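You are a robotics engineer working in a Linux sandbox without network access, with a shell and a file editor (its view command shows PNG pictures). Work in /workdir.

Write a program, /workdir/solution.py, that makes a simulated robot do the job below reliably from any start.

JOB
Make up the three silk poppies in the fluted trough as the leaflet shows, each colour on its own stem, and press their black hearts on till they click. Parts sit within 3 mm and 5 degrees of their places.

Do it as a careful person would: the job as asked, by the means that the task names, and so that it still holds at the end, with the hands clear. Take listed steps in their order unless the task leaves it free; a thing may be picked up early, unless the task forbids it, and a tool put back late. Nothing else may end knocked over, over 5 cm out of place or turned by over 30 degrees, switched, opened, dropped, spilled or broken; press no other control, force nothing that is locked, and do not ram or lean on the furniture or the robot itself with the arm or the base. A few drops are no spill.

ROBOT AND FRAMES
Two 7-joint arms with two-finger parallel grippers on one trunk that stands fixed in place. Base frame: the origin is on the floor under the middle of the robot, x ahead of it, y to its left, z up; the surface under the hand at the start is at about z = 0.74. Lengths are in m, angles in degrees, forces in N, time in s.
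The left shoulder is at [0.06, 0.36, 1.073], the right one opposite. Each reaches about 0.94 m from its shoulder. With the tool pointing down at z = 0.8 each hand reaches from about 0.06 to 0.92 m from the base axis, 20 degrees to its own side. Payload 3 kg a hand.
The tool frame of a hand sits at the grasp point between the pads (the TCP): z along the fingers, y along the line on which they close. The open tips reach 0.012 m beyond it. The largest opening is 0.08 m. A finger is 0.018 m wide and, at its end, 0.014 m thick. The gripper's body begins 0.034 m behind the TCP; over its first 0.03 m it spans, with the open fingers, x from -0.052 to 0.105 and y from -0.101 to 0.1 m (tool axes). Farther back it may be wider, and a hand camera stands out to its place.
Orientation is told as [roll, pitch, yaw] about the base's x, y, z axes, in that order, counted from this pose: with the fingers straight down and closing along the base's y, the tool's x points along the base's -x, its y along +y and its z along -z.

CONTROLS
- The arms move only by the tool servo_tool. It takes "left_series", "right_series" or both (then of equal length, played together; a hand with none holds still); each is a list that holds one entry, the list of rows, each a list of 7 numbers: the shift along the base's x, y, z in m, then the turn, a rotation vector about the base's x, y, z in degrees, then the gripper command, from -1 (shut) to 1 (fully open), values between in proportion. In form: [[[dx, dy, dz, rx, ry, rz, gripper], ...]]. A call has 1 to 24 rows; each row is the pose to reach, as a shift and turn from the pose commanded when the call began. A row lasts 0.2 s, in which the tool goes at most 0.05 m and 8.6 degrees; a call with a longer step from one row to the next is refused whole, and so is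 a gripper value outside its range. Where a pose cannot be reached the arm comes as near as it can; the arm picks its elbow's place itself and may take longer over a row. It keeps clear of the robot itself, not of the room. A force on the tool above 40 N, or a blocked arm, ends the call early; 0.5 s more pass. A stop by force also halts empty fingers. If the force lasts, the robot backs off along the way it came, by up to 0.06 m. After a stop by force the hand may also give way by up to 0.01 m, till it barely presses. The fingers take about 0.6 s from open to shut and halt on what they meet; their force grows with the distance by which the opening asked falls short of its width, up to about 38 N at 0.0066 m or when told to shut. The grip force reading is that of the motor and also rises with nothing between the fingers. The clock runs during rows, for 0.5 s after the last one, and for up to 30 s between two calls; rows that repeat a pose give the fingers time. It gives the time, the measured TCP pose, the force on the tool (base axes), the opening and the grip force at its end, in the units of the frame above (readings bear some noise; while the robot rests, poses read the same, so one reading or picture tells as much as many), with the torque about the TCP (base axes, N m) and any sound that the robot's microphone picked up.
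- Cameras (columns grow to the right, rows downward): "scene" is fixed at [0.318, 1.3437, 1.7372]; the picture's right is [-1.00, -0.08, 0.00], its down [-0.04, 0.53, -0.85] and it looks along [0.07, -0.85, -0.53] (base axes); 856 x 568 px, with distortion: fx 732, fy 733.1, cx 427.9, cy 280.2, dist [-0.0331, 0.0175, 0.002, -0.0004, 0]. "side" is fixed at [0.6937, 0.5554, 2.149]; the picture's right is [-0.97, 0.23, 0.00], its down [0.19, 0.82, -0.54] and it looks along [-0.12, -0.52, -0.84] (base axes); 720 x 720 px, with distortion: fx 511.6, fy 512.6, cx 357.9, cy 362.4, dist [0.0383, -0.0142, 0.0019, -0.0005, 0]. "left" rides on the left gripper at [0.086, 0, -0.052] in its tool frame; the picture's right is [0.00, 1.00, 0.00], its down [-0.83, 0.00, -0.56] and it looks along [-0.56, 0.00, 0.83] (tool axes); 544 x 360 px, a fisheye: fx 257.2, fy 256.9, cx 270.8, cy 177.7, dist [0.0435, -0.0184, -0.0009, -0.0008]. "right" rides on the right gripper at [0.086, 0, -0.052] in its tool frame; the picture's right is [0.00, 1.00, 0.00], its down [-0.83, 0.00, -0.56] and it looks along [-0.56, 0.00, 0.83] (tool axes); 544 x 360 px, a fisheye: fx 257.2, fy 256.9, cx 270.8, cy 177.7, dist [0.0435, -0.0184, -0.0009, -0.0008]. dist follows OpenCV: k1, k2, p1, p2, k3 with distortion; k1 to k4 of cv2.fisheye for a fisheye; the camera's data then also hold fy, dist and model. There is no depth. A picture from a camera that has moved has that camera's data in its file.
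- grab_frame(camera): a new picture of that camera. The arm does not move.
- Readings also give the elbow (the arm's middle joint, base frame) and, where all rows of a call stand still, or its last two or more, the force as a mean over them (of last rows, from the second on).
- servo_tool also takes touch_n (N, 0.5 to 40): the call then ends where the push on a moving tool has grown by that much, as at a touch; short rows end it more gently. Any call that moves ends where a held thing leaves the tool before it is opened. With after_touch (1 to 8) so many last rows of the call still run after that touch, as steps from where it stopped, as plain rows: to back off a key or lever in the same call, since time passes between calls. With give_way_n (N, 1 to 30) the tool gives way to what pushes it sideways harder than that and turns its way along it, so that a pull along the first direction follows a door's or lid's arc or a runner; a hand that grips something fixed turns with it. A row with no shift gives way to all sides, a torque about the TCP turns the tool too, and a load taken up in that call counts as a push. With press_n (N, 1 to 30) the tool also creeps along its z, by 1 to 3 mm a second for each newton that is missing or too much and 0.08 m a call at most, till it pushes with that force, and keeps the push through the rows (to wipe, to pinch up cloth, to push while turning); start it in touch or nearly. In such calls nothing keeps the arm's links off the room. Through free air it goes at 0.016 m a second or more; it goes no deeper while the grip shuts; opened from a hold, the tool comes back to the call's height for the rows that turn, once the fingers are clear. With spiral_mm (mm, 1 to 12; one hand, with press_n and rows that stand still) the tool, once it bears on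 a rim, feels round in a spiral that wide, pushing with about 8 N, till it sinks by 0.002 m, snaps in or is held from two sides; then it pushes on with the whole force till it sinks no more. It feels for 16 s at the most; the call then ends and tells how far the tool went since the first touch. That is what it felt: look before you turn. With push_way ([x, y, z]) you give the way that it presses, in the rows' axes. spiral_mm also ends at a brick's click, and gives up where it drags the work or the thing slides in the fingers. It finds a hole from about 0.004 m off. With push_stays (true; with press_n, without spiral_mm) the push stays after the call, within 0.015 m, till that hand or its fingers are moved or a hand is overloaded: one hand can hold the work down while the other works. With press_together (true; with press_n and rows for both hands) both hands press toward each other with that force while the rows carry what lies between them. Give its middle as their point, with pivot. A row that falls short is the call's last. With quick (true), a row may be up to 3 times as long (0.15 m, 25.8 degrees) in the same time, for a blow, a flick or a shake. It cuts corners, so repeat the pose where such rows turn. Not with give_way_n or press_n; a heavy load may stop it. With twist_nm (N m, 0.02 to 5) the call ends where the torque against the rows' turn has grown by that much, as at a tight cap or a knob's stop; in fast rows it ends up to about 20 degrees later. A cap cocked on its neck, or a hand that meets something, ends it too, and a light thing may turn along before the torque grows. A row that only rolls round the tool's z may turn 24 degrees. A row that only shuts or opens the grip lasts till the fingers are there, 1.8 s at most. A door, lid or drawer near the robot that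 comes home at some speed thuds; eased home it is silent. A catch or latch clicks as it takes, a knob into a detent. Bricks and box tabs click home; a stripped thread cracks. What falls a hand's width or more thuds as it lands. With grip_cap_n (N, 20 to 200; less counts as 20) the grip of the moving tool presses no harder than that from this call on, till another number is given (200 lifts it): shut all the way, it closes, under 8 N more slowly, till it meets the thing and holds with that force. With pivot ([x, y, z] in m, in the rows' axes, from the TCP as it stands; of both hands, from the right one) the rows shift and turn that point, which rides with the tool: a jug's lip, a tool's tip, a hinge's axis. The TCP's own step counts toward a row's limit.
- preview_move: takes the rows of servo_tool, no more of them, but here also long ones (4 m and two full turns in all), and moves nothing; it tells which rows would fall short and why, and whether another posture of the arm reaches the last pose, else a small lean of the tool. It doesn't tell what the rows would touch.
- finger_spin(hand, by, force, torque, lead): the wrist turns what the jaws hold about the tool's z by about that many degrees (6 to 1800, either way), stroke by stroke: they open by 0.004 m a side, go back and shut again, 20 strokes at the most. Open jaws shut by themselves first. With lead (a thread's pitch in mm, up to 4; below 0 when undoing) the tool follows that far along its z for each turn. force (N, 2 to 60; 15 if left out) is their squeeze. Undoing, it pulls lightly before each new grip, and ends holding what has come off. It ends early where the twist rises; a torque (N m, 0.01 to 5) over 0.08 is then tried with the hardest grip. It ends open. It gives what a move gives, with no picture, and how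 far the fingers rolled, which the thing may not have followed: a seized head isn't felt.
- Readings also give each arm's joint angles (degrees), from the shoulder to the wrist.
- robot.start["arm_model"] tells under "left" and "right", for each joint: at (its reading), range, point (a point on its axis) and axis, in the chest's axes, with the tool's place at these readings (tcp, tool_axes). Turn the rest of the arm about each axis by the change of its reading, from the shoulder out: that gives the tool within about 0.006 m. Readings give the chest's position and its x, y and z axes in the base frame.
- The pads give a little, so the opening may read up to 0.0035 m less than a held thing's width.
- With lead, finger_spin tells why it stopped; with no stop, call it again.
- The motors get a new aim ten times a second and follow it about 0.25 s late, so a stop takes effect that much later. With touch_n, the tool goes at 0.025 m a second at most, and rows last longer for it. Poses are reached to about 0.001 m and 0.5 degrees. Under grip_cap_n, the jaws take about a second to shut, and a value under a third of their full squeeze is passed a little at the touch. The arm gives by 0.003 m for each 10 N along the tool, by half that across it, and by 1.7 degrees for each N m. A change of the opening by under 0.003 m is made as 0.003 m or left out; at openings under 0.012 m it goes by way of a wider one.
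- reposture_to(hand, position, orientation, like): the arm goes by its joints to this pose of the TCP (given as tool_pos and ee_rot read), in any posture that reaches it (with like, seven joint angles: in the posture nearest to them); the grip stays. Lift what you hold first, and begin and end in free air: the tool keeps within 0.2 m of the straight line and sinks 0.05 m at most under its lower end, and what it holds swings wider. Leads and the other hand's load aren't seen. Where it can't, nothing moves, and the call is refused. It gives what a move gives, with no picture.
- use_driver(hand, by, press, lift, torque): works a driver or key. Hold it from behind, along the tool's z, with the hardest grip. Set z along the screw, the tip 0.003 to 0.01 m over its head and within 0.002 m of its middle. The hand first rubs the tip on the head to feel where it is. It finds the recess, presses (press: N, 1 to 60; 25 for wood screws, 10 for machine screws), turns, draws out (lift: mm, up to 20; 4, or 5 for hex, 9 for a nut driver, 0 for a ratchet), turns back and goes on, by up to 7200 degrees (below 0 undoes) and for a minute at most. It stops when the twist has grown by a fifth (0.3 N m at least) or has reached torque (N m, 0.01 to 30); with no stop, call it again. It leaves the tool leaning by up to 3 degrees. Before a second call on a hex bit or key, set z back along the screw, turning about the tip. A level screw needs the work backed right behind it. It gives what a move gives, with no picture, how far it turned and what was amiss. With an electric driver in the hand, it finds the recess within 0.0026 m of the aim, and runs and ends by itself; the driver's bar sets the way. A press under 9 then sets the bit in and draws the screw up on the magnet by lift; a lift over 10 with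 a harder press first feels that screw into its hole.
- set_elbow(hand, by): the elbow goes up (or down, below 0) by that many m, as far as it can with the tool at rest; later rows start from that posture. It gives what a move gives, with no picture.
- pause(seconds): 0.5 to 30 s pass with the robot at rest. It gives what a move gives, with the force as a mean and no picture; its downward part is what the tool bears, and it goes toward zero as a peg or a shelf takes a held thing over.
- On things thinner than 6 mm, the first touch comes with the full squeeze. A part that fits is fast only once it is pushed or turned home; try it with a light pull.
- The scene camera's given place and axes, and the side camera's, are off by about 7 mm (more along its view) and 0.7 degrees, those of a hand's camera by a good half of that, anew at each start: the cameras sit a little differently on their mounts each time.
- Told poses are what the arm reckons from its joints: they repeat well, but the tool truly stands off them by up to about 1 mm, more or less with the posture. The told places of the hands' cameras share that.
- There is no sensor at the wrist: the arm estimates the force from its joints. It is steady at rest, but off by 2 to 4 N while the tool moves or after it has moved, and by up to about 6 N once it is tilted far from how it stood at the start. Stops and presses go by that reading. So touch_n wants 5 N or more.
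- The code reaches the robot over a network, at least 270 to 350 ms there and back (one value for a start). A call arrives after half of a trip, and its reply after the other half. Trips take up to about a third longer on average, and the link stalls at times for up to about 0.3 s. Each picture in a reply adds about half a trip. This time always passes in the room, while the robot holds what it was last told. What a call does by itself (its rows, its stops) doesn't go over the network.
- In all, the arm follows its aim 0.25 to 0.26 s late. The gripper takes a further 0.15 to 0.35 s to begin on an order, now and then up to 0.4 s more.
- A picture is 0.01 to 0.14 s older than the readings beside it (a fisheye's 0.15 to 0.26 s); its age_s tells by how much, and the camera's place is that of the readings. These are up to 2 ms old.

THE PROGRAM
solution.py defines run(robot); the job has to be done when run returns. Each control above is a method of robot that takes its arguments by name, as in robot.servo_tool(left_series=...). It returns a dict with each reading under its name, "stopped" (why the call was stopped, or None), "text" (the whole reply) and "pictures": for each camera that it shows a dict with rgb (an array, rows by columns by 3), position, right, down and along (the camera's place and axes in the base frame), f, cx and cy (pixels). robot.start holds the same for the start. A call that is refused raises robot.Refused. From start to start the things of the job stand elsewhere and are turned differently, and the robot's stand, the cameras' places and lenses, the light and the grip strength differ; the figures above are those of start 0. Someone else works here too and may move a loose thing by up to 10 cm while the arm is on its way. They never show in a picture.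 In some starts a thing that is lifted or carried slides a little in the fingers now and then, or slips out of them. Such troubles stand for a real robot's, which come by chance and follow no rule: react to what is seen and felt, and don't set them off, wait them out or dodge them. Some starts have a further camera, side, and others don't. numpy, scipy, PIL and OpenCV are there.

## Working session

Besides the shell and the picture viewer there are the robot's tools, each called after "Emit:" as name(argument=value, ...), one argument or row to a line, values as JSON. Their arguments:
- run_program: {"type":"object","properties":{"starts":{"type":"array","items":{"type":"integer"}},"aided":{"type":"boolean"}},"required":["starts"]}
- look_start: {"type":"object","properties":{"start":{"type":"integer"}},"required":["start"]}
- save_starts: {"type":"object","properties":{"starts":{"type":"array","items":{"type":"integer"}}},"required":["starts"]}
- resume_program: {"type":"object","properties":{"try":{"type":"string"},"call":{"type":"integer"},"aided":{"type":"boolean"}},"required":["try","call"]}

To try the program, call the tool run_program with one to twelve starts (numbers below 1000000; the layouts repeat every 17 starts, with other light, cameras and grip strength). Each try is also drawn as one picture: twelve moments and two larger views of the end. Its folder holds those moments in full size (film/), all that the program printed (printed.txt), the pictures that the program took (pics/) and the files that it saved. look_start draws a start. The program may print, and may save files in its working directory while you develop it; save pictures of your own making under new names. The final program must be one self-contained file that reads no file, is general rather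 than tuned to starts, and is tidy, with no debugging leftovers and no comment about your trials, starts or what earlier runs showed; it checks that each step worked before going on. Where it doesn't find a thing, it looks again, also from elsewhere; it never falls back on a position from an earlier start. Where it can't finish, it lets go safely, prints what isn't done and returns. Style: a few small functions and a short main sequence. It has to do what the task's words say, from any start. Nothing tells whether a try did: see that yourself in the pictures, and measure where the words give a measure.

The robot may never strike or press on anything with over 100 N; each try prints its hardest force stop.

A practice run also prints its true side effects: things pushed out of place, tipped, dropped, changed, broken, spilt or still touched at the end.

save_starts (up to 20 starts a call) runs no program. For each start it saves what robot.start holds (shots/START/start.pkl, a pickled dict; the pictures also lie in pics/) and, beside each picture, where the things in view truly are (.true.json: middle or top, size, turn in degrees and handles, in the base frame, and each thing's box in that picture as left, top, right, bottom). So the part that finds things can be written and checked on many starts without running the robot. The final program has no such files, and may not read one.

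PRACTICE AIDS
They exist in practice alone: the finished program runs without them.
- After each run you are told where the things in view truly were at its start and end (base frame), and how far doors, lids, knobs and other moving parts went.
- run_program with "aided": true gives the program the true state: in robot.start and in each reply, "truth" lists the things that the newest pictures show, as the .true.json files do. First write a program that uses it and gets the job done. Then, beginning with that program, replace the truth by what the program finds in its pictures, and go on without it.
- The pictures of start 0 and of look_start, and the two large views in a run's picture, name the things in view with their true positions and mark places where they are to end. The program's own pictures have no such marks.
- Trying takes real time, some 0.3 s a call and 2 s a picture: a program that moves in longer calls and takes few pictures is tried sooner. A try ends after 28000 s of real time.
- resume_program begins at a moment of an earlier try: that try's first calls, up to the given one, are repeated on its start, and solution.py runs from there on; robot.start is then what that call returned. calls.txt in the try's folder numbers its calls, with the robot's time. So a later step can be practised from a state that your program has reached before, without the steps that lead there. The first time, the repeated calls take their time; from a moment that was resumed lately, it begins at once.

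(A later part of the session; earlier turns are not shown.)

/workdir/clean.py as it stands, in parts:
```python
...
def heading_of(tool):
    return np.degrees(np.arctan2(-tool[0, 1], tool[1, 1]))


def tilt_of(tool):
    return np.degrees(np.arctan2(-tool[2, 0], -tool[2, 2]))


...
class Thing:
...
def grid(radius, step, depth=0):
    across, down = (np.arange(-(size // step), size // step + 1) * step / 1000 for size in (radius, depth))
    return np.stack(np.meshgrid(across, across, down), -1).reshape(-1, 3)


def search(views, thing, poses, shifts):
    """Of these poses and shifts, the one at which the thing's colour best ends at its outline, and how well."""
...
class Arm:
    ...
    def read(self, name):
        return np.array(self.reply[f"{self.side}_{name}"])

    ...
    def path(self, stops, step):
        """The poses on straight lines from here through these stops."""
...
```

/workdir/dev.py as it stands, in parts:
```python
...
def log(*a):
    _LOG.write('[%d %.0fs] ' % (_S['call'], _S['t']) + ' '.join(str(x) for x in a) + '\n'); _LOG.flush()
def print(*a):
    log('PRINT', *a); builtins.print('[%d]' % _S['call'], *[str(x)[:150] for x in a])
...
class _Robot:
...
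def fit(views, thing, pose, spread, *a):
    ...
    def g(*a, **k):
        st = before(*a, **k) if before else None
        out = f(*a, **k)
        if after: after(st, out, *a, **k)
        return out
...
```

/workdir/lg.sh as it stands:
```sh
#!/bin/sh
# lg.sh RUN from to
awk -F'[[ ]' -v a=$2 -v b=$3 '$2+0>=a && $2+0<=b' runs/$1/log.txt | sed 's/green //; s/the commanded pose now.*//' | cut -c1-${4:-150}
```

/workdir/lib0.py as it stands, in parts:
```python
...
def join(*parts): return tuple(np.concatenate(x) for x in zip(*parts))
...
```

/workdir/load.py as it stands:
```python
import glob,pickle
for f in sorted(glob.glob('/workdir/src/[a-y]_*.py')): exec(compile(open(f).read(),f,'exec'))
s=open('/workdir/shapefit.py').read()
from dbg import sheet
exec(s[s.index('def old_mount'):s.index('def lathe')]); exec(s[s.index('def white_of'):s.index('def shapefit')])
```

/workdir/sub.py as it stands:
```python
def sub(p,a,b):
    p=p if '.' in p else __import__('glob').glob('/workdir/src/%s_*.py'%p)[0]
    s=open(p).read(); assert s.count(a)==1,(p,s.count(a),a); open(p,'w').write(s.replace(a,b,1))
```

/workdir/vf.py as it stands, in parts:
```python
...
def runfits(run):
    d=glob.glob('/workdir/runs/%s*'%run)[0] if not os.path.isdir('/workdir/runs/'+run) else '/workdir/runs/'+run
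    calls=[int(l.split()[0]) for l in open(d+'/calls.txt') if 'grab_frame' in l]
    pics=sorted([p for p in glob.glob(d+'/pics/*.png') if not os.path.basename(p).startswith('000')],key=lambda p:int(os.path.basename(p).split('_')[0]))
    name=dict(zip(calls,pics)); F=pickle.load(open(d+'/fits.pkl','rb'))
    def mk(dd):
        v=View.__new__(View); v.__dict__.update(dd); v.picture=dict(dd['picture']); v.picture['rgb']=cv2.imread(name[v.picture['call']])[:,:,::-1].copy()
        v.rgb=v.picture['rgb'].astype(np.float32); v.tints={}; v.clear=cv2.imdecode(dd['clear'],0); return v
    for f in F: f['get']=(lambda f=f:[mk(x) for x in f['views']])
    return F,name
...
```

Emit:
resume_program(
  try="028_start210",
  call=771,
)

```text
start 210: the program ran to its end; ended at 1857 s after 301 calls; force stops 0; side effects: none; picture: runs/029_start210/film.png
truly, at the start (base frame, m): fluted trough middle [0.782, -0.044, 0.767], turned -91.0 degrees; short stem middle [0.86, 0.198, 0.812], turned -90.0 degrees; leaf pair middle [0.794, 0.134, 0.748], turned -91.0 degrees; flower calyx middle [0.714, 0.056, 0.744], turned -87.0 degrees; wide petal ring middle [0.829, -0.309, 0.748], turned -79.0 degrees; small petal cup middle [0.609, -0.425, 0.751], turned -86.0 degrees; long stem middle [0.86, 0.299, 0.842], turned -90.0 degrees; leaf pair middle [0.804, 0.249, 0.748], turned -64.0 degrees; flower calyx middle [0.715, 0.231, 0.744], turned -60.0 degrees; wide petal ring middle [0.897, -0.43, 0.748], turned -33.0 degrees; small petal cup middle [0.615, -0.184, 0.751], turned -51.0 degrees; medium stem middle [0.86, 0.247, 0.827], turned -90.0 degrees; leaf pair middle [0.787, 0.397, 0.748], turned 4.0 degrees; flower calyx middle [0.594, 0.176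, 0.744], turned -10.0 degrees; wide petal ring middle [0.811, -0.212, 0.748], turned -3.0 degrees; small petal cup middle [0.653, -0.262, 0.751], turned -13.0 degrees
truly, at the end (base frame, m): fluted trough middle [0.782, -0.044, 0.767], turned -91.0 degrees; short stem middle [0.783, 0.042, 0.826], turned -126.0 degrees; leaf pair middle [0.782, -0.043, 0.854], turned -67.0 degrees; flower calyx middle [0.783, 0.042, 0.871], turned -113.0 degrees; wide petal ring middle [0.784, 0.042, 0.884], turned -164.0 degrees; small petal cup middle [0.784, 0.042, 0.892], turned -128.0 degrees; long stem middle [0.782, -0.044, 0.856], turned -114.0 degrees; leaf pair middle [0.783, 0.042, 0.83], turned -71.0 degrees; flower calyx middle [0.782, -0.044, 0.931], turned -62.0 degrees; wide petal ring middle [0.782, -0.044, 0.944], turned 54.0 degrees; small petal cup middle [0.782, -0.044, 0.952], turned 18.0 degrees; medium stem middle [0.781, -0.129, 0.841], turned -179.0 degrees; leaf pair middle [0.78, -0.129, 0.842], turned -124.0 degrees; flower calyx middle [0.781, -0.129, 0.901], turned -27.0 degrees; wide petal ring middle [0.781, -0.129, 0.914], turned -16.0 degrees; small petal cup middle [0.781, -0.129, 0.922], turned 99.0 degrees
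[46] x: the fingers did not close on the red cup
[107] x: the red ring has not stayed in its place
[135] x: the red ring has not stayed in its place
[163] x: the red ring has not stayed in its place
[189] x: the red ring has not stayed in its place
[217] x: the red ring has not stayed in its place
[244] x: the red ring has not stayed in its place
[270] x: the red ring has not stayed in its place
[301] x: the red cup has not stayed in its place
Traceback (most recent call last):
  File "solution.py", line 1335, in run
    try: _run(_Robot(robot))
         ~~~~^^^^^^^^^^^^^^^
  File "solution.py", line 1347, in _run
    persist(b, 'x', action, flower)
    ~~~~~~~^^^^^^^^^^^^^^^^^^^^^^^^
  File "solution.py", line 1181, in persist
    raise Trouble(name)
<run_path>.Trouble: x

calls 301 sim 1856.3 real 409 L1 T8 L1 L1 T-10 L2 T-6 L13 L14 L14 L15 L13 L14 L14 L13
```

```bash
cd /workdir && ./lg.sh 029_start210 0 135 150; python3 vf.py 029_start210 list | awk '$3=="check_seat" && $2<112' | awk '{k=$2" "$4; if($NF>m[k]){m[k]=$NF; i[k]=$1}} END{for(k in m) print i[k],k,m[k]}' | sort -n | tr '\n' ';'
```

```text
[12 1397s] SURVEY trough [781.7, -45.1, 740.0] y-90.8 l0.0 | 
[18 1409s]   locate yellow crown 3 [783.5, 40.2, 888.4] y-90.8 l0.0 d [0.6, 0.3, 3.4] share 0.70
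[18 1409s]   LEAN red poppy [0.6, 0.3]
[20 1412s]   SEAT red ring dz -0.0 share 0.45 yaw err -8.0
[22 1414s]   SEAT red cup dz -1.2 share 0.46 yaw err -1.5
[29 1428s]   NUDGE red ring 8.0 [-0.6, -0.3, -0.0] h-55 t25
[35 1434s]   locate yellow crown 3 [783.3, 40.4, 888.3] y-90.8 l0.0 d [-0.2, 0.2, 3.3] share 0.65
[35 1434s]   LEAN red poppy [0.5, 0.5]
[37 1438s]   SEAT red ring dz -0.4 share 0.58 yaw err 5.4
[41 1442s]   SEAT red cup dz -0.3 share 0.46 yaw err 9.7
[42 1444s]    elbow left
[46 1458s]    ! None ['heard: pop'] [1.1, 0.4, 0.1] [0.6, 0.1, -0.9]
[46 1458s] PRINT x: the fingers did not close on the red cup
[60 1477s] SURVEY trough [781.7, -45.1, 740.0] y-90.8 l0.0 | 
[66 1490s]   locate yellow crown 3 [783.9, 40.1, 889.6] y-90.8 l0.0 d [0.6, -0.4, 4.6] share 0.65
[66 1490s]   LEAN red poppy [1.0, 0.2]
[68 1493s]   SEAT red ring dz 0.2 share 0.61 yaw err 8.5
[69 1495s]    elbow left
[71 1496s]   SEAT red cup dz -2.9 share 0.35 yaw err 10.9
[78 1511s]   NUDGE red cup -10.9 [-1.0, -0.2, -0.0] h-91 t20
[84 1519s]   locate yellow crown 3 [784.0, 41.7, 889.2] y-90.8 l0.0 d [0.1, 1.6, 4.2] share 0.72
[84 1519s]   LEAN red poppy [1.2, 1.8]
[86 1522s]   SEAT red ring dz 0.2 share 0.55 yaw err -4.2
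[88 1524s]   SEAT red cup dz -3.4 share 0.33 yaw err 6.1
[95 1541s]   NUDGE red cup -6.1 [-1.2, -1.8, -0.0] h-55 t20
[101 1547s]   locate yellow crown 3 [793.3, 47.9, 886.6] y-90.8 l0.0 d [9.3, 6.2, 1.6] share 0.26
[101 1547s]   LEAN red poppy [10.5, 8.0]
[107 1557s] PRINT x: the red ring has not stayed in its place
[121 1576s] SURVEY trough [781.7, -45.1, 740.0] y-90.8 l0.0 | 
[128 1588s]   locate yellow crown 3 [793.7, 48.0, 886.1] y-90.8 l0.0 d [0.4, 0.1, 1.1] share 0.30
[128 1588s]   LEAN red poppy [10.9, 8.1]
[131 1594s]    elbow left
[135 1599s] PRINT x: the red ring has not stayed in its place
  File "solution.py", line 1335, in run
    try: _run(_Robot(robot))
         ~~~~^^^^^^^^^^^^^^^
  File "solution.py", line 1347, in _run
    persist(b, 'x', action, flower)
    ~~~~~~~^^^^^^^^^^^^^^^^^^^^^^^^
  File "solution.py", line 1181, in persist
    raise Trouble(name)
<run_path>.Trouble: x

7 20 ring 0.45;11 22 cup 0.46;18 37 ring 0.58;21 39 cup 0.26;24 41 cup 0.46;30 68 ring 0.61;36 71 cup 0.35;43 86 ring 0.55;49 88 cup 0.33;56 103 ring 0.23;59 105 ring 0.5;64 107 ring 0.28;
```

```bash
cd /workdir && sed -n 40,48p runs/029_start210/calls.txt | cut -c1-80; sed -n '/^7[89][0-9] \|^8[01][0-9] /p' runs/029_start210/calls.txt | tail -12 | tr '\n' ';'; cat > t12.py <<'E'
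from vf import *
import json
d='/workdir/runs/029_start210'
pics=sorted([p for p in glob.glob(d+'/pics/*.png') if not os.path.basename(p).startswith('000')],key=lambda p:int(os.path.basename(p).split('_')[0]))
print(len(pics),pics[:2])
E
python3 t12.py; head -3 runs/029_start210/calls.txt; wc -l runs/029_start210/calls.txt
```

```text
40 81.1 s servo_tool
41 85.0 s servo_tool
42 85.4 s grab_frame
43 87.1 s servo_tool
44 87.5 s grab_frame
45 89.7 s servo_tool
46 90.1 s grab_frame
47 91.7 s servo_tool
48 93.7 s servo_tool
808 1438.0 s grab_frame;809 1439.4 s servo_tool;810 1439.8 s grab_frame;811 1441.8 s servo_tool;812 1442.2 s grab_frame;813 1444.2 s set_elbow;814 1448.5 s servo_tool;815 1449.6 s servo_tool;816 1451.3 s servo_tool;817 1457.5 s servo_tool;818 1459.0 s servo_tool;819 1460.6 s servo_tool;124 ['/workdir/runs/029_start210/pics/834_left.png', '/workdir/runs/029_start210/pics/836_left.png']
1 1.8 s servo_tool
2 3.6 s servo_tool
3 4.0 s grab_frame
1072 runs/029_start210/calls.txt
```

```bash
cd /workdir && python3 - <<'E'
from sub import sub
sub('vf.py',"    name=dict(zip(calls,pics));","""    if len(pics)<len(calls):
        off=len(open(d+'/calls.txt').readlines())-int(re.search(r'calls (\\d+)',open(d+'/printed.txt').read())[1]); calls=[c-off for c in calls if c>off]
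    name=dict(zip(calls,pics));""")
E
COLS=4 SZ=380 python3 vf.py 029_start210 11 24 36 49 p41 p71 p88 p101; ls runs/029_start210/film | head -20 | tr '\n' ' '
```

```text
00_0s.png 01_62s.png 02_116s.png 03_186s.png 04_289s.png 05_448s.png 06_625s.png 07_810s.png 08_1020s.png 09_1256s.png 10_1547s.png 11_1857s.png 
```

View /workdir/v/o.png

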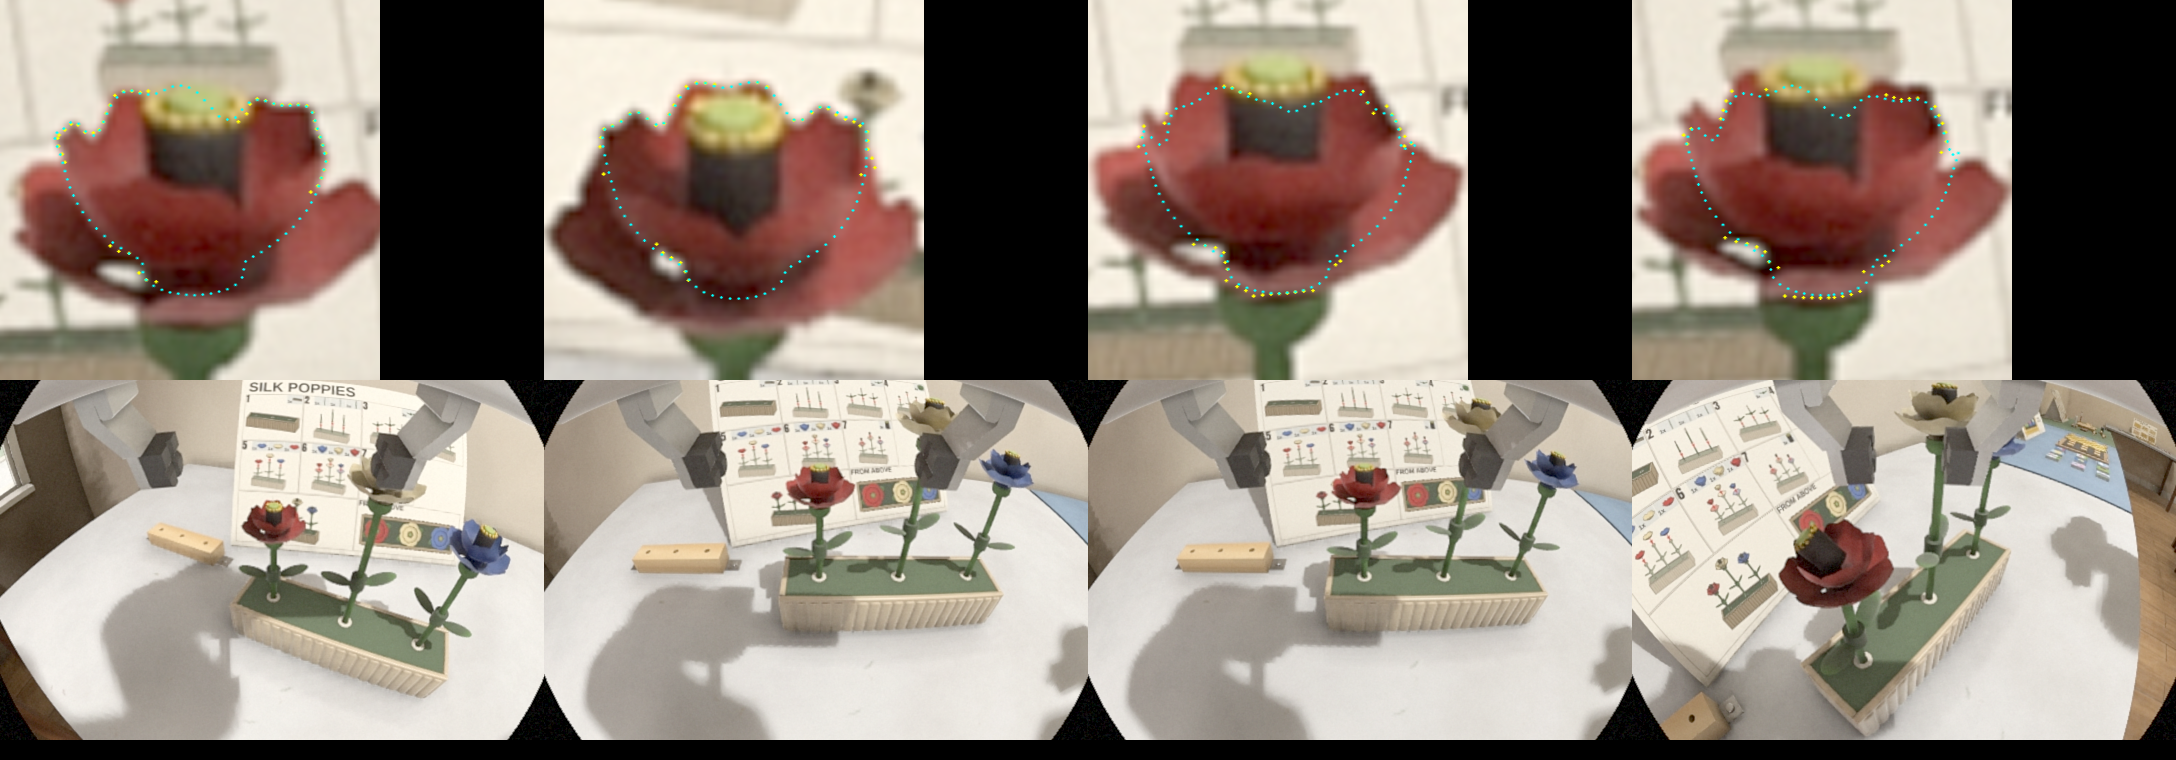

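```bash
cd /workdir; cat > t13.py <<'E'
from vf import *
for run in sorted(os.path.basename(d) for d in glob.glob('runs/028_*')):
    F,name=runfits(run); L=open('runs/%s/log.txt'%run).read().split('\n')
    for f in F:
        if f['who']=='check_seat' and f['kind']=='crown':
            nxt=[l for l in L if l and int(l[1:].split()[0])>=f['call']]
            pr=[l for l in nxt if 'PRESS' in l][0].split('PRESS')[1]; le=[l for l in nxt if 'LEAN' in l][0].split('poppy')[1]
            sn=[l for l in nxt if 'snap' in l][:1]
            tip=[g for g in F if g['kind']=='tip for heart' and g['call']<f['call']][-1]['out']
            v=f['get'](); T=Thing('crown','yellow'); P=f['out'].copy(); P[:2,3]=tip[:2,3]; P[2,3]=tip[2,3]-0.009+0.004
            p,s=search(v,T,[P],grid(9,1)); p,s=fit(v,T,p,(3,3,0.3,0,0,0))
            print(run[4:],f['call'],'before',np.round(1000*(p-tip)[:2,3],1),'%.2f'%s,pr,'after',le,sn[0].split("']")[1] if sn else '')
E
OMP_NUM_THREADS=1 python3 t13.py
```

```text
start205 551 before [ 0.7 -1.1] 0.97  True h60 t5 after  [-1.0, 1.5]  [-1.0, 0.8, 0.5] [1.0, -0.9, 11.2]
start205 608 before [1.4 0.7] 0.77  True h-28 t20 after  [6.4, -3.7]  [-0.3, -1.0, 13.8] [0.6, -0.6, -0.5]
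start205 669 before [1.2 0.9] 0.93  True h-72 t15 after  [-0.2, 0.3]  [-0.5, 0.6, 15.8] [2.3, -0.3, -0.4]
start206 633 before [2.9 0.8] 0.90  True h53 t0 after  [0.9, 2.8]  [1.1, -0.1, 0.0] [0.4, 0.2, 20.7]
start206 679 before [ 0.4 -0.8] 0.81  True h-27 t15 after  [-0.8, 0.1]  [2.0, -0.3, 24.1] [-0.5, 0.4, 0.6]
start206 726 before [-3. -3.] 0.65  True h-87 t15 after  [-1.5, -3.2]  [2.1, 0.1, 22.3] [0.1, 1.8, 0.6]
start208 536 before [-0.1 -0.8] 0.84  True h-32 t0 after  [-0.3, 2.1]  [0.3, 0.2, 0.9] [0.1, -0.2, 19.8]
start208 592 before [-3.1 -2.8] 0.60  False h-32 t15 after  [7.2, -3.0]  [1.9, -0.4, 18.0] [-1.4, -2.2, -0.4]
start210 632 before [2.3 4.1] 0.50  True h53 t0 after  [3.9, 4.2]  [-1.2, -1.4, -2.4] [1.2, 0.4, 11.0]
start210 634 before [1.7 5.3] 0.86  True h53 t0 after  [3.9, 4.2]  [-1.2, -1.4, -2.4] [1.2, 0.4, 11.0]
start210 636 before [-2.4  1.4] 0.48  True h53 t0 after  [3.9, 4.2]  [-1.2, -1.4, -2.4] [1.2, 0.4, 11.0]
start210 709 before [-1.7 -1.2] 0.88  True h-27 t15 after  [1.3, 1.5]  [-0.3, -1.4, 23.8] [2.5, -0.2, -1.2]
start210 752 before [5.  0.4] 0.80  True h-87 t15 after  [-0.4, -0.1]  [-0.8, 0.8, 16.5] [0.4, 2.2, -1.6]
start215 473 before [-0.9  0.1] 0.77  True h65 t0 after  [0.7, 0.5]  [-1.0, -1.8, 1.4] [-1.0, 0.0, 18.1]
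start215 515 before [-1.6  1.2] 0.62  True h-31 t5 after  [-0.3, -1.2]  [-2.4, 0.0, 12.8] [0.2, -0.2, 0.2]
start215 555 before [4.  2.1] 0.81  True h-75 t15 after  [0.6, -0.3]  [-3.5, 0.2, 19.5] [-1.0, -0.7, -0.5]
start219 501 before [1.4 0. ] 0.97  True h63 t0 after  [-0.1, 0.4]  [-1.5, -1.6, -0.3] [1.2, 2.1, 19.9]
start219 543 before [ 2.  -0.2] 0.74  True h23 t0 after  [6.1, -3.0]  [-1.1, -0.4, 0.6] [-0.1, 0.7, 22.3]
start219 605 before [5.2 2.1] 0.83  True h-69 t15 after  [0.5, -0.0]  [-0.5, 0.8, 18.5] [0.7, 0.6, 0.3]
```

```bash
cd /workdir && cat > t13.py <<'E'
from vf import *
for run in sorted(os.path.basename(d) for d in glob.glob('runs/028_*')):
    F,name=runfits(run); L=open('runs/%s/log.txt'%run).read().split('\n')
    for f in F:
        if f['who']=='locate' and f['kind']=='crown':
            le=[l for l in L if l and int(l[1:].split()[0])>=f['call'] and 'LEAN' in l][0].split('LEAN')[1]
            tips=[g for g in F if g['kind'].startswith('tip') and g['call']<f['call'] and len(g['views'])==4 and np.linalg.norm((g['out']-f['out'])[:2,3])<0.03]
            g=tips[-1]; h=lambda f:'h%.0f t%.0f'%(heading_of(f['views'][-1]['tool']),tilt_of(f['views'][-1]['tool']))
            print(run[9:],le,'vs tip',np.round(1000*(f['out']-g['out'])[:2,3],1),h(f),h(g),'| tips',' '.join('%.1f,%.1f'%tuple(1000*(t['out']-g['out'])[:2,3]) for t in tips[:-1]))
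E
OMP_NUM_THREADS=1 python3 t13.py
```

```text
205  blue poppy [-1.0, 1.5] vs tip [-1.2  0.9] h56 t15 h52 t15 | tips -0.1,-1.1 -0.1,-0.5 0.1,-1.1 -0.6,-0.6
205  cream poppy [6.4, -3.7] vs tip [-0. -0.] h-28 t20 h-28 t20 | tips -1.4,0.1 -1.3,0.8 -0.2,-0.4 -0.1,-0.3 -0.9,0.7
205  cream poppy [-0.1, -0.0] vs tip [-6.6  3.7] h-28 t20 h-28 t20 | tips -1.4,0.1 -1.3,0.8 -0.2,-0.4 -0.1,-0.3 -0.9,0.7
205  red poppy [-0.2, 0.3] vs tip [-0.2  0.7] h-36 t20 h-40 t15 | tips -0.9,0.5 0.3,0.5 0.2,0.1 -0.1,-0.2
206  blue poppy [0.9, 2.8] vs tip [-1.   0.5] h44 t15 h36 t15 | tips -2.0,-1.1 -0.4,-0.0 -0.6,0.6 -0.9,0.0
206  cream poppy [-0.8, 0.1] vs tip [ 1.  -0.8] h-27 t15 h-27 t14 | tips 0.6,0.6 0.3,-0.0 1.1,2.8 1.5,1.8
206  red poppy [-1.5, -3.2] vs tip [-2.1 -2.7] h-51 t20 h-55 t15 | tips -0.2,0.3 0.2,0.4 0.2,-0.1 0.4,-0.0
208  blue poppy [-0.3, 2.1] vs tip [0.8 0.8] h68 t15 h64 t10 | tips -1.4,-1.8 0.5,-0.1 0.3,-1.7 -0.8,0.0
208  cream poppy [7.2, -3.0] vs tip [ 1.9 -1.7] h-32 t15 h-32 t15 | tips -5.6,1.5 -5.9,1.5 -4.4,1.8 -3.1,1.5
208  cream poppy [0.8, -1.3] vs tip [-4.4 -0.1] h-32 t15 h-32 t15 | tips -5.6,1.5 -5.9,1.5 -4.4,1.8 -3.1,1.5
208  cream poppy [0.6, 0.5] vs tip [-4.7  1.8] h-32 t15 h-32 t15 | tips -5.6,1.5 -5.9,1.5 -4.4,1.8 -3.1,1.5
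210  blue poppy [3.9, 4.2] vs tip [4.  4.7] h45 t15 h37 t15 | tips 1.5,-0.0 0.3,0.3 0.6,0.6 0.2,1.4
210  blue poppy [-0.2, 4.1] vs tip [-0.1  4.6] h53 t15 h37 t15 | tips 1.5,-0.0 0.3,0.3 0.6,0.6 0.2,1.4
210  blue poppy [0.0, 4.0] vs tip [0.1 4.5] h49 t15 h37 t15 | tips 1.5,-0.0 0.3,0.3 0.6,0.6 0.2,1.4
210  blue poppy [-0.0, -0.3] vs tip [0.1 0.2] h49 t15 h37 t15 | tips 1.5,-0.0 0.3,0.3 0.6,0.6 0.2,1.4
210  cream poppy [1.3, 1.5] vs tip [ 2.1 -0.1] h-27 t15 h-31 t15 | tips 3.9,-4.1 0.7,-0.6 -0.5,-0.7 -0.5,-0.9
210  red poppy [-0.4, -0.1] vs tip [-0.1  0.6] h-51 t20 h-54 t15 | tips -0.2,1.1 0.4,0.1 -1.3,0.5 -0.6,0.3
215  blue poppy [0.7, 0.5] vs tip [-0.1  0.8] h57 t15 h49 t15 | tips 0.0,-0.2 -0.7,0.8 0.8,1.0 0.7,0.2
215  cream poppy [-0.3, -1.2] vs tip [-0.5 -0.5] h-31 t15 h-31 t15 | tips 0.9,-0.7 0.7,-0.3 0.7,-0.1 1.0,0.3
215  red poppy [0.6, -0.3] vs tip [0.  0.2] h-39 t20 h-43 t15 | tips 0.4,-0.0 0.5,0.2 1.0,-0.0 0.3,0.7
219  blue poppy [-0.1, 0.4] vs tip [-0.2  0.5] h55 t15 h55 t15 | tips 0.4,0.2 0.5,0.2 0.5,0.7 -0.1,-0.0
219  cream poppy [6.1, -3.0] vs tip [0.9 0. ] h23 t15 h27 t15 | tips -0.4,0.7 -1.0,0.8 0.1,-0.1 -0.2,-0.1 -0.5,-0.2
219  cream poppy [-0.8, 0.5] vs tip [-6.   3.5] h23 t15 h27 t15 | tips -0.4,0.7 -1.0,0.8 0.1,-0.1 -0.2,-0.1 -0.5,-0.2
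219  red poppy [0.5, -0.0] vs tip [-0.6  0.7] h-37 t20 h-41 t15 | tips -1.0,1.0 -1.1,1.0 -0.3,-0.1 -0.1,-0.5
```

```bash
cd /workdir && cat mk.sh && wc -l src/* && cat src/j_job.py && cat src/h_work.py
```

```text
#!/bin/sh
cd /workdir; cat src/[a-y]_*.py > clean.py
if [ "$1" = final ]; then cp clean.py solution.py; else cat clean.py dev.py $1 > solution.py; fi
python3 -m py_compile solution.py && wc -l clean.py
   82 src/a_geometry.py
  107 src/b_shapes.py
  154 src/c_camera.py
   86 src/d_survey.py
  131 src/e_arm.py
  187 src/f_bench.py
  125 src/g_plan.py
  280 src/h_work.py
  118 src/j_job.py
 1270 total


# ---------------------------------------------------------------- the job

LEAN, ASKEW = 0.004, {"leaves": 2, "ring": 3.2, "cup": 3.2}  # what is let pass


def lift_clear(bench):
    """Frees the hands after a mishap and lifts them a little."""
    for arm in bench.arms:
        if arm.held and not arm.grips(arm.held):
            arm.held = None
        if not arm.held and arm.gap == 0:
            arm.go(gap=arm.read("finger_gap") + 0.014)
        if arm.pose[2, 3] < 1:
            arm.go(arm.within(shifted(arm.pose, UP * 0.05)), step=0.015)


def persist(bench, name, action, *arguments):
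    """Tries an action till it works, looking the bench over again after each mishap."""
    for attempt in range(9):
        try:
            if attempt:
                lift_clear(bench)
                survey(bench, 0.04 * (attempt % 3 - 1))
            return action(bench, *arguments)
        except (Trouble, bench.robot.Refused) as trouble:
            print(f"{name}: {trouble}")
    raise Trouble(name)


def carry(bench, flower, step):
    """Takes the flower's next part one leg of its way: to its place, or to where it can be gripped better."""
    arm = bench.holder()
    things = [arm.held] if arm else bench.in_sight(*flower.needs(step))
    goal, found = ways(bench, flower, things[0])
    arm = arm or pick(bench, things, found)
    part = arm.held
    if put(bench, arm, [way for way in found if not (arm.doubt and way[0] is goal)] or found) is goal:
        flower.arm, flower.askew = arm, check_seat(bench, arm, flower, part)
        bench.loose.remove(part)
        flower.parts.append(part)


def mount(bench, flower, step):
    """Brings a part to its place and sets it the way that the leaflet shows."""
    for _ in range(5):
        if len(flower.parts) <= STEPS.index(step):
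            carry(bench, flower, step)
    if len(flower.parts) <= STEPS.index(step):
        raise Trouble("no grip will do")
    handle = flower.parts[0 if step == "leaves" else -1]  # leaves lie too low for the hand, but turn with the stem
    for _ in range(4):
        if abs(flower.askew) > ASKEW.get(step, 1):
            nudge(bench, flower.arm, site_on(bench, flower, handle), angle=-flower.askew)
            flower.askew = check_seat(bench, flower.arm, flower, flower.parts[-1])


def click(bench, flower):
    """Presses the heart on; a poppy that leans away under the fingers is stood up for the next press."""
    for _ in range(4):
        if not flower.clicked:
            press_heart(bench, flower.arm, flower)
        if flower.clicked:
            return
        set_head(bench, flower)
    print(f"Not done: the heart of the {flower} has not clicked.")


def set_head(bench, flower):
    """The stem has play in its hole and the parts on the stem, so a press may leave them leaning or turned."""
    arm, (ring, cup) = flower.arm, flower.parts[3:5]
    for _ in range(6):
        lean = find_lean(bench, arm, flower)
        ring_askew, cup_askew = (check_seat(bench, arm, flower, part) for part in (ring, cup))
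        if np.linalg.norm(lean) > LEAN or abs(cup_askew) > ASKEW["cup"]:
            nudge(bench, arm, site_on(bench, flower, cup), -cup_askew, -lean)
        elif abs(ring_askew) > ASKEW["ring"]:
            nudge(bench, arm, site_on(bench, flower, ring), -ring_askew, -lean)
        else:
            return
    print(f"Not done: the head of the {flower} is not quite straight.")


def set_leaves(bench, flower):
    """Where a push falls short, the next one goes that much farther."""
    turn = 0
    for _ in range(7):
        wanted = -check_seat(bench, flower.arm, flower, flower.parts[1])
        if abs(wanted) <= ASKEW["leaves"] + 1:
            return
        turn = wanted * (1.8 if wanted * turn > 0 and abs(wanted) < 10 else 1)
        push_leaves(bench, flower, turn)
    print(f"Not done: the leaves of the {flower} are not quite straight.")


def withdraw(bench):
    """Leaves nothing in the hands and takes them clear."""
    if arm := bench.holder():
        put(bench, arm, ways_aside(bench, arm.held))
    for arm in bench.arms:
        travel(bench, arm, rest_pose(arm))


def run(robot):
    bench = Bench(robot)
    try:
        persist(bench, "looking over the bench", survey)
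        for step, flower in itertools.product(STEPS, bench.flowers):
            persist(bench, f"the {step} of the {flower}", mount, flower, step)
            if step == "heart":
                persist(bench, f"pressing the heart of the {flower}", click, flower)
        for action, flower in itertools.product((set_head, set_leaves), reversed(bench.flowers)):
            persist(bench, f"setting the {flower} straight", action, flower)
    except Trouble as trouble:
        print(f"Not done: {trouble}, and what comes after it.")
    with contextlib.suppress(Trouble):
        persist(bench, "taking the hands clear", withdraw)


# ---------------------------------------------------------------- taking and placing

PECKS = [(0, 0), (1.2, 0), (-1.2, 0), (0.6, 1), (-0.6, -1), (-0.6, 1), (0.6, -1), (2.4, 0), (-2.4, 0),
         (1.8, 1), (-1.8, 1), (-1.8, -1), (1.8, -1), (3.6, 0), (-3.6, 0)]  # ahead and across, in mm


def look_at(bench, arm, site, tool):
    """Three views of a site: from high above, and from either side of the way down to it."""
    call_on(bench, arm)
    views = []
    for lookout in site.lookouts(arm, tool):
        travel(bench, arm, lookout, None if arm.held else site.opening(tool))
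        views.append(arm.look())
    return views


def best_fit(views, thing, pose, spread):
    """Petals are nearly alike, so each of the five is tried in front."""
    turns = spins(pose, 360, 72) if thing.shape.spin == 72 else [pose]
    return max((fit(views, thing, turn, spread) for turn in turns), key=lambda result: result[1])


def locate(views, thing, height=3, least=0.4):
    """Finds a thing again near where it was, in close views, to a fraction of a mm."""
    lean = 2 if "stem" in thing.kind else 0
    turns = [thing.pose @ frame(yaw=yaw) for yaw in ((-10, 0, 10) if thing.shape.spin else (0,))]
    pose, _ = search(views, thing, turns, grid(13, 1.3))
    pose, _ = search(views, thing, [pose], grid(4, 1, height))
    pose, share = best_fit(views, thing, pose, (3, 3, height, lean, lean, 6 * bool(thing.shape.spin)))
    if share < least:
        raise Trouble(f"the {thing} is not where it was")
    return pose


def best_turn(views, thing, pose, shifts):
    """The pads may turn a thing by up to half the way from one firm grip to the next."""
    return search(views, thing, [pose @ frame(yaw=yaw) for yaw in np.linspace(-0.25, 0.25, 19) * thing.shape.spin], shifts)[0]


def after_slide(views, thing, pose, spread):
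    """The best fit if the thing has slid down, swung or turned between the pads."""
    middle = place(pose, UP * thing.shape.hold)
    swings = np.linspace(-1, 1, 21) * (5 if "stem" in thing.kind else 30)
    drops = np.outer(np.arange(-0.016, 0.0021, 0.001), UP)
    pose, _ = search(views, thing, [turned(pose, (0, swing, 0), middle) for swing in swings], drops)
    pose = best_turn(views, thing, pose, drops / 5) if thing.shape.spin else pose
    return fit(views, thing, fit(views, thing, pose, spread)[0], spread)


def feel_grip(arm, views, just_gripped=False):
    """Measures how the held thing sits in the fingers. Spreads count from the hand: ahead, across and up."""
    thing, level = arm.held, tool_frame((0, 0, 0), 0, tilt_of(views[-1].tool))
    views = [view.seen_from(view.tool @ np.linalg.inv(level)) for view in views if abs(view.gap - views[-1].gap) < 0.0004]
    before, is_stem, spin = level @ arm.grip, "stem" in thing.kind, bool(thing.shape.spin)
    if just_gripped:
        spread = (0.3, 1, 0.3, 2, 1, 0) if is_stem else (0.15, 1, 0.7, 0.3, 0.3, 8 * spin)
        pose, share = fit(views, thing, before, spread)
        other, better = fit(views, thing, best_turn(views, thing, before, grid(0, 1)), spread) if spin else (pose, share)
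    else:
        pose, share = fit(views, thing, before, (0.3, 0.3, 0.3, 1, 3, 0) if is_stem else (0.03, 0.3, 0.7, 0.3, 0.2, 2 * spin))
        other, better = after_slide(views, thing, before, (1, 0.3, 2, 1, 6, 0) if is_stem else (0.6, 0.3, 3, 0.5, 4, 4 * spin))
    if 1 - better < 0.75 * (1 - share):
        pose, share = other, better
    if is_stem and not just_gripped:
        foot = Thing("foot", "green")
        pose, _ = search(views[:1], foot, [pose], np.outer(np.arange(-0.012, 0.012, 0.0005), (1, 0, 0)))
        pose, _ = fit(views[:1], foot, pose, (2, 0.3, 0, 0, 0, 0), (3, 2, 1.5))
    arm.grip = np.linalg.inv(level) @ pose
    return share


def close_on(arm, site, tool, force):
    """Goes down to a thing from over it and grips it."""
    arm.arrive(shifted(tool, UP * site.hover), gap=site.opening(tool))
    arm.arrive(shifted(tool, UP * 0.006), tool, step=0.012)
    arm.go(gap=0, grip_cap_n=force)
    if abs(arm.read("finger_gap") - site.thing.shape.width) > 0.005:
        raise Trouble(f"the fingers did not close on the {site.thing}")


def open_and_rise(arm, rise, by=0.014):
    arm.go(gap=arm.read("finger_gap") + by)
    arm.arrive(shifted(arm.pose, UP * rise), step=0.015)


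def pick(bench, things, found):
    """Takes up the handiest of these things; returns the arm that holds it."""
    for _ in range(3):
        site, arm, tool = choose_grip(bench, things, found)
        thing = site.thing
        seen = locate(look_at(bench, arm, site, tool), thing)
        floor = min(STEM_FLOORS, key=lambda height: abs(height - seen[2, 3])) if "stem" in thing.kind else TABLE
        thing.pose = shifted(seen, UP * (floor - seen[2, 3]))
        site = Site(bench, thing, thing.pose)
        tool = site.tool(heading_of(tool), tilt_of(tool))
        if site.room(arm, tool) > 1:
            break
    else:
        raise Trouble(f"the {thing} lies closer to something than it seemed")
    close_on(arm, site, tool, 20 if thing.shape.spin else 200)
    view = arm.look()
    arm.held, arm.grip, arm.doubt = thing, np.linalg.inv(view.tool) @ seen, False
    arm.grip[1, 3] -= place(arm.grip, UP * thing.shape.hold)[1]
    feel_grip(arm, [view], just_gripped=True)
    arm.sag = (view.tool @ arm.grip)[2, 3] - floor
    arm.arrive(shifted(arm.pose, UP * site.hover), step=0.015)
    return arm


def mouth(bench, site, views):
    """The point at which the held thing's foot has to enter: a hole's middle, or the top of a stem."""
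    kind, flower = site.thing.kind, site.flower
    if "stem" in kind:
        target = Thing("eyelet", "white", frame(bench.hole(flower.along)))
    else:
        in_red = flower.colour == "red" and kind in ("cup", "heart")
        target = Thing(f"tip for {kind}", "yellow" if in_red else "deep green", frame(flower.top()))
    return np.append(locate(views, target, 0.3 if "stem" in kind else 3, 0.25)[:2, 3], target.pose[2, 3])


def aim(bench, arm, site, pose, depth):
    """Brings the held thing just over its place; returns the tool's pose at which it is about to enter."""
    tool, foot_views = pose @ np.linalg.inv(arm.grip), []
    if "stem" in arm.held.kind:  # its foot shows only against the table, not against the foam
        call_on(bench, arm)
        travel(bench, arm, arm.within(shifted(tool, bench.trough.pose[:3, :3] @ (0, -0.085, site.hover))))
        foot_views.append(arm.look())
    views = look_at(bench, arm, site, tool)
    for closer in (True, False):
        share = feel_grip(arm, foot_views + views)
        entry = mouth(bench, site, [without_held(view, arm) for view in views]) + UP * arm.sag
        tool = frame(entry, yaw_of(pose)) @ np.linalg.inv(arm.grip)
        if share < 0.2 or site.room(arm, shifted(tool, -UP * depth)) < 1:
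            arm.doubt = True
            raise Trouble(f"the {arm.held} sits too badly in the fingers")
        if closer:
            arm.arrive(shifted(tool, UP * (site.hover - depth)), shifted(tool, UP * 0.008), step=0.02)
            views.append(arm.look())
    return tool


def peck(arm, tool, depth, offsets):
    """Dips the held thing into its place, trying round about where it meets a rim; tells whether it went in."""
    for ahead, across in offsets:
        start = shifted(tool, frame(yaw=heading_of(tool))[:3, :3] @ (ahead, across, 0) / 1000)
        arm.arrive(shifted(start, UP * 0.004))
        arm.go(shifted(start, -UP * 0.0045), step=0.004)
        lag = arm.lag()
        if lag < 0.0022 and depth > 0.005:
            arm.go(shifted(start, -UP * depth), step=0.005, touch_n=9)
        if lag < 0.0022 and start[2, 3] - arm.pose[2, 3] > depth / 2:
            return True
        arm.go(shifted(start, UP * (0.004 if lag < 0.007 else 0.016)))
        if lag > 0.007:
            break
    return False


def thread(bench, arm, site, pose):
    """Puts the held part on its stem, or the held stem in its hole. A stem swings in the fingers when it meets
    a rim, so it is measured anew after each dip."""
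    is_stem = "stem" in arm.held.kind
    depth = HOLE_DEPTH - 0.001 if is_stem else CARRY[arm.held.kind]
    for offsets in [[offset] for offset in PECKS[:9]] if is_stem else [PECKS[:3], PECKS[:9], PECKS]:
        if peck(arm, aim(bench, arm, site, pose, depth), depth, offsets):
            return
    arm.doubt = True
    raise Trouble(f"the {arm.held} does not go in")


def set_down(bench, arm, site, pose):
    """Stands the held part on the table."""
    call_on(bench, arm)
    travel(bench, arm, shifted(pose @ np.linalg.inv(arm.grip), UP * site.hover))
    feel_grip(arm, [arm.look()])
    tool = shifted(pose @ np.linalg.inv(arm.grip), UP * (arm.sag + 0.0005))
    arm.go(shifted(tool, UP * 0.015), tool, step=0.005, touch_n=9)


def put(bench, arm, found):
    """Leaves what the arm holds at the best of these places; returns that site."""
    site, pose = choose_drop(arm, found)
    (thread if site.flower else set_down)(bench, arm, site, pose)
    thing, arm.held = arm.held, None
    thing.pose = shifted(arm.pose @ arm.grip, -UP * arm.sag)
    open_and_rise(arm, site.hover, 0.007 if thing.kind == "heart" else 0.014)
    return site


# ---------------------------------------------------------------- checking and finishing

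def check_seat(bench, arm, flower, part):
    """Looks whether the part sits where it belongs; returns by how much it is turned from the leaflet's way."""
    seat = frame((*part.pose[:2, 3], flower.seat(part.kind)), yaw_of(part.pose))
    model, proud = (Thing("crown", "yellow"), 0.003) if part.kind == "heart" else (part, 0)
    for side, height in ((0, 0.055), (25, 0.09), (-25, 0.03)):
        heading = yaw_of(bench.trough.pose) + 90 + side * arm.sign
        front = place(seat, UP * part.shape.hold) + frame(yaw=heading)[:3, :3] @ (-0.1, 0, height)
        travel(bench, arm, arm.within(tool_frame(front, heading, 15)), OPEN)
        views = [arm.look()]
        pose, _ = search(views, model, spins(shifted(seat, UP * proud), model.shape.spin, 6), grid(2, 1, 8))
        pose, share = best_fit(views, model, pose, (0.7, 0.7, 3, 1, 1, 5 * bool(model.shape.spin)))
        if share > 0.3 and abs(pose[2, 3] - seat[2, 3] - proud) < 0.005 + proud:
            part.pose = frame(seat[:3, 3], yaw_of(pose))
            return wrap(yaw_of(pose) - bench.leaflet_yaw(part), part.shape.spin) if part.shape.spin else 0
    raise Trouble(f"the {part} has not stayed in its place")


def site_on(bench, flower, part):
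    return Site(bench, part, part.pose, skip=flower.parts, flower=flower)


def nudge(bench, arm, site, angle=0, shift=0):
    """Grips a part of a poppy and turns or shifts it a little."""
    tool = site.handiest(arm)
    call_on(bench, arm)
    travel(bench, arm, shifted(tool, UP * site.hover), site.opening(tool))
    close_on(arm, site, tool, 20)
    arm.go(shifted(turned(tool, UP * angle, site.pose[:3, 3]), shift), step=0.003)
    open_and_rise(arm, site.hover)


def press_heart(bench, arm, flower):
    """Presses the heart home with the edge of the shut fingertips, a few newtons at a time, till it clicks."""
    heart = flower.parts[-1]
    tool = site_on(bench, flower, heart).handiest(arm, upright=0.5)
    tool[:3, 3] = place(heart.pose, UP * heart.shape.height) - tool[:3, :3] @ (np.interp(tilt_of(tool), (0, 10), (0, 0.007)), 0, 0.012)
    call_on(bench, arm)
    travel(bench, arm, shifted(tool, UP * 0.04))
    arm.arrive(shifted(tool, UP * 0.035), gap=0, grip_cap_n=200)
    arm.arrive(shifted(tool, UP * 0.012), step=0.01)
    rest, heard = arm.read("ft_force")[2], ""
    for depth in np.arange(-0.003, 0.025, 0.003):
        arm.go(shifted(tool, -UP * depth), step=0.004)
        heard += arm.reply["text"]
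        if "snap" in heard or arm.read("ft_force")[2] - rest > 30:
            break
    arm.go(shifted(tool, UP * 0.04), step=0.01)
    flower.clicked = "snap" in heard + arm.reply["text"]


def find_lean(bench, arm, flower):
    """Finds the heart again, and the poppy's head with it; returns how far it stands from over the stem's foot."""
    heart = flower.parts[-1]
    site = site_on(bench, flower, heart)
    seen = locate(look_at(bench, arm, site, site.handiest(arm)), Thing("crown", "yellow", heart.pose), least=0.25)
    for part in flower.parts[2:]:
        part.pose[:2, 3] = seen[:2, 3]
    return (seen - flower.parts[0].pose)[:3, 3] * [1, 1, 0]


def blade_sweep(leaves, turn, heading, tilt):
    """The poses in which a corner of the shut fingertips pushes a blade round by this angle."""
    last, way, poses = heading + wrap(yaw_of(leaves.pose) + turn + 90 - heading, 180), np.sign(turn), []
    for push in last - np.linspace(turn + 15 * way, 0, 3 + int(abs(turn)) // 10):
        tool = tool_frame(place(frame(leaves.pose[:3, 3], push), (-0.0078, -0.022 * way, 0.0095)), heading, tilt)
        poses.append(tool @ frame((0, -0.014 * np.clip((push - heading) / 5, -1, 1), -0.012)))
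    back = frame(yaw=heading)[:3, :3] @ (-0.05, 0, 0)
    return [shifted(poses[0], back), *poses, shifted(poses[-1], back)]


def push_leaves(bench, flower, turn):
    """Under the petals there is no room to grip the leaves, so they are turned from the front, with the hand laid low."""
    leaves, ahead = flower.parts[1], yaw_of(bench.trough.pose) + 90
    arm, points = bench.arms[int(flower.along > 0)], bench.points(leaves)

    def room(sweep):
        return min(arm.clearance(pose, 0, points) for pose in sweep)

    sweep = max((blade_sweep(leaves, turn, ahead + side, tilt) for side in range(-20, 21, 5) for tilt in (60, 65, 70)), key=room)
    if room(sweep) < 0.001:
        raise Trouble("there is no room to turn the leaves")
    front = tool_frame(place(frame(leaves.pose[:3, 3], ahead), (-0.12, 0, 0.05)), ahead, 30)
    call_on(bench, arm)
    travel(bench, arm, front, 0)
    arm.arrive(sweep[0], sweep[1], step=0.012)
    arm.arrive(*sweep[2:-1], step=0.002)
    arm.arrive(sweep[-1], front, step=0.012)
```

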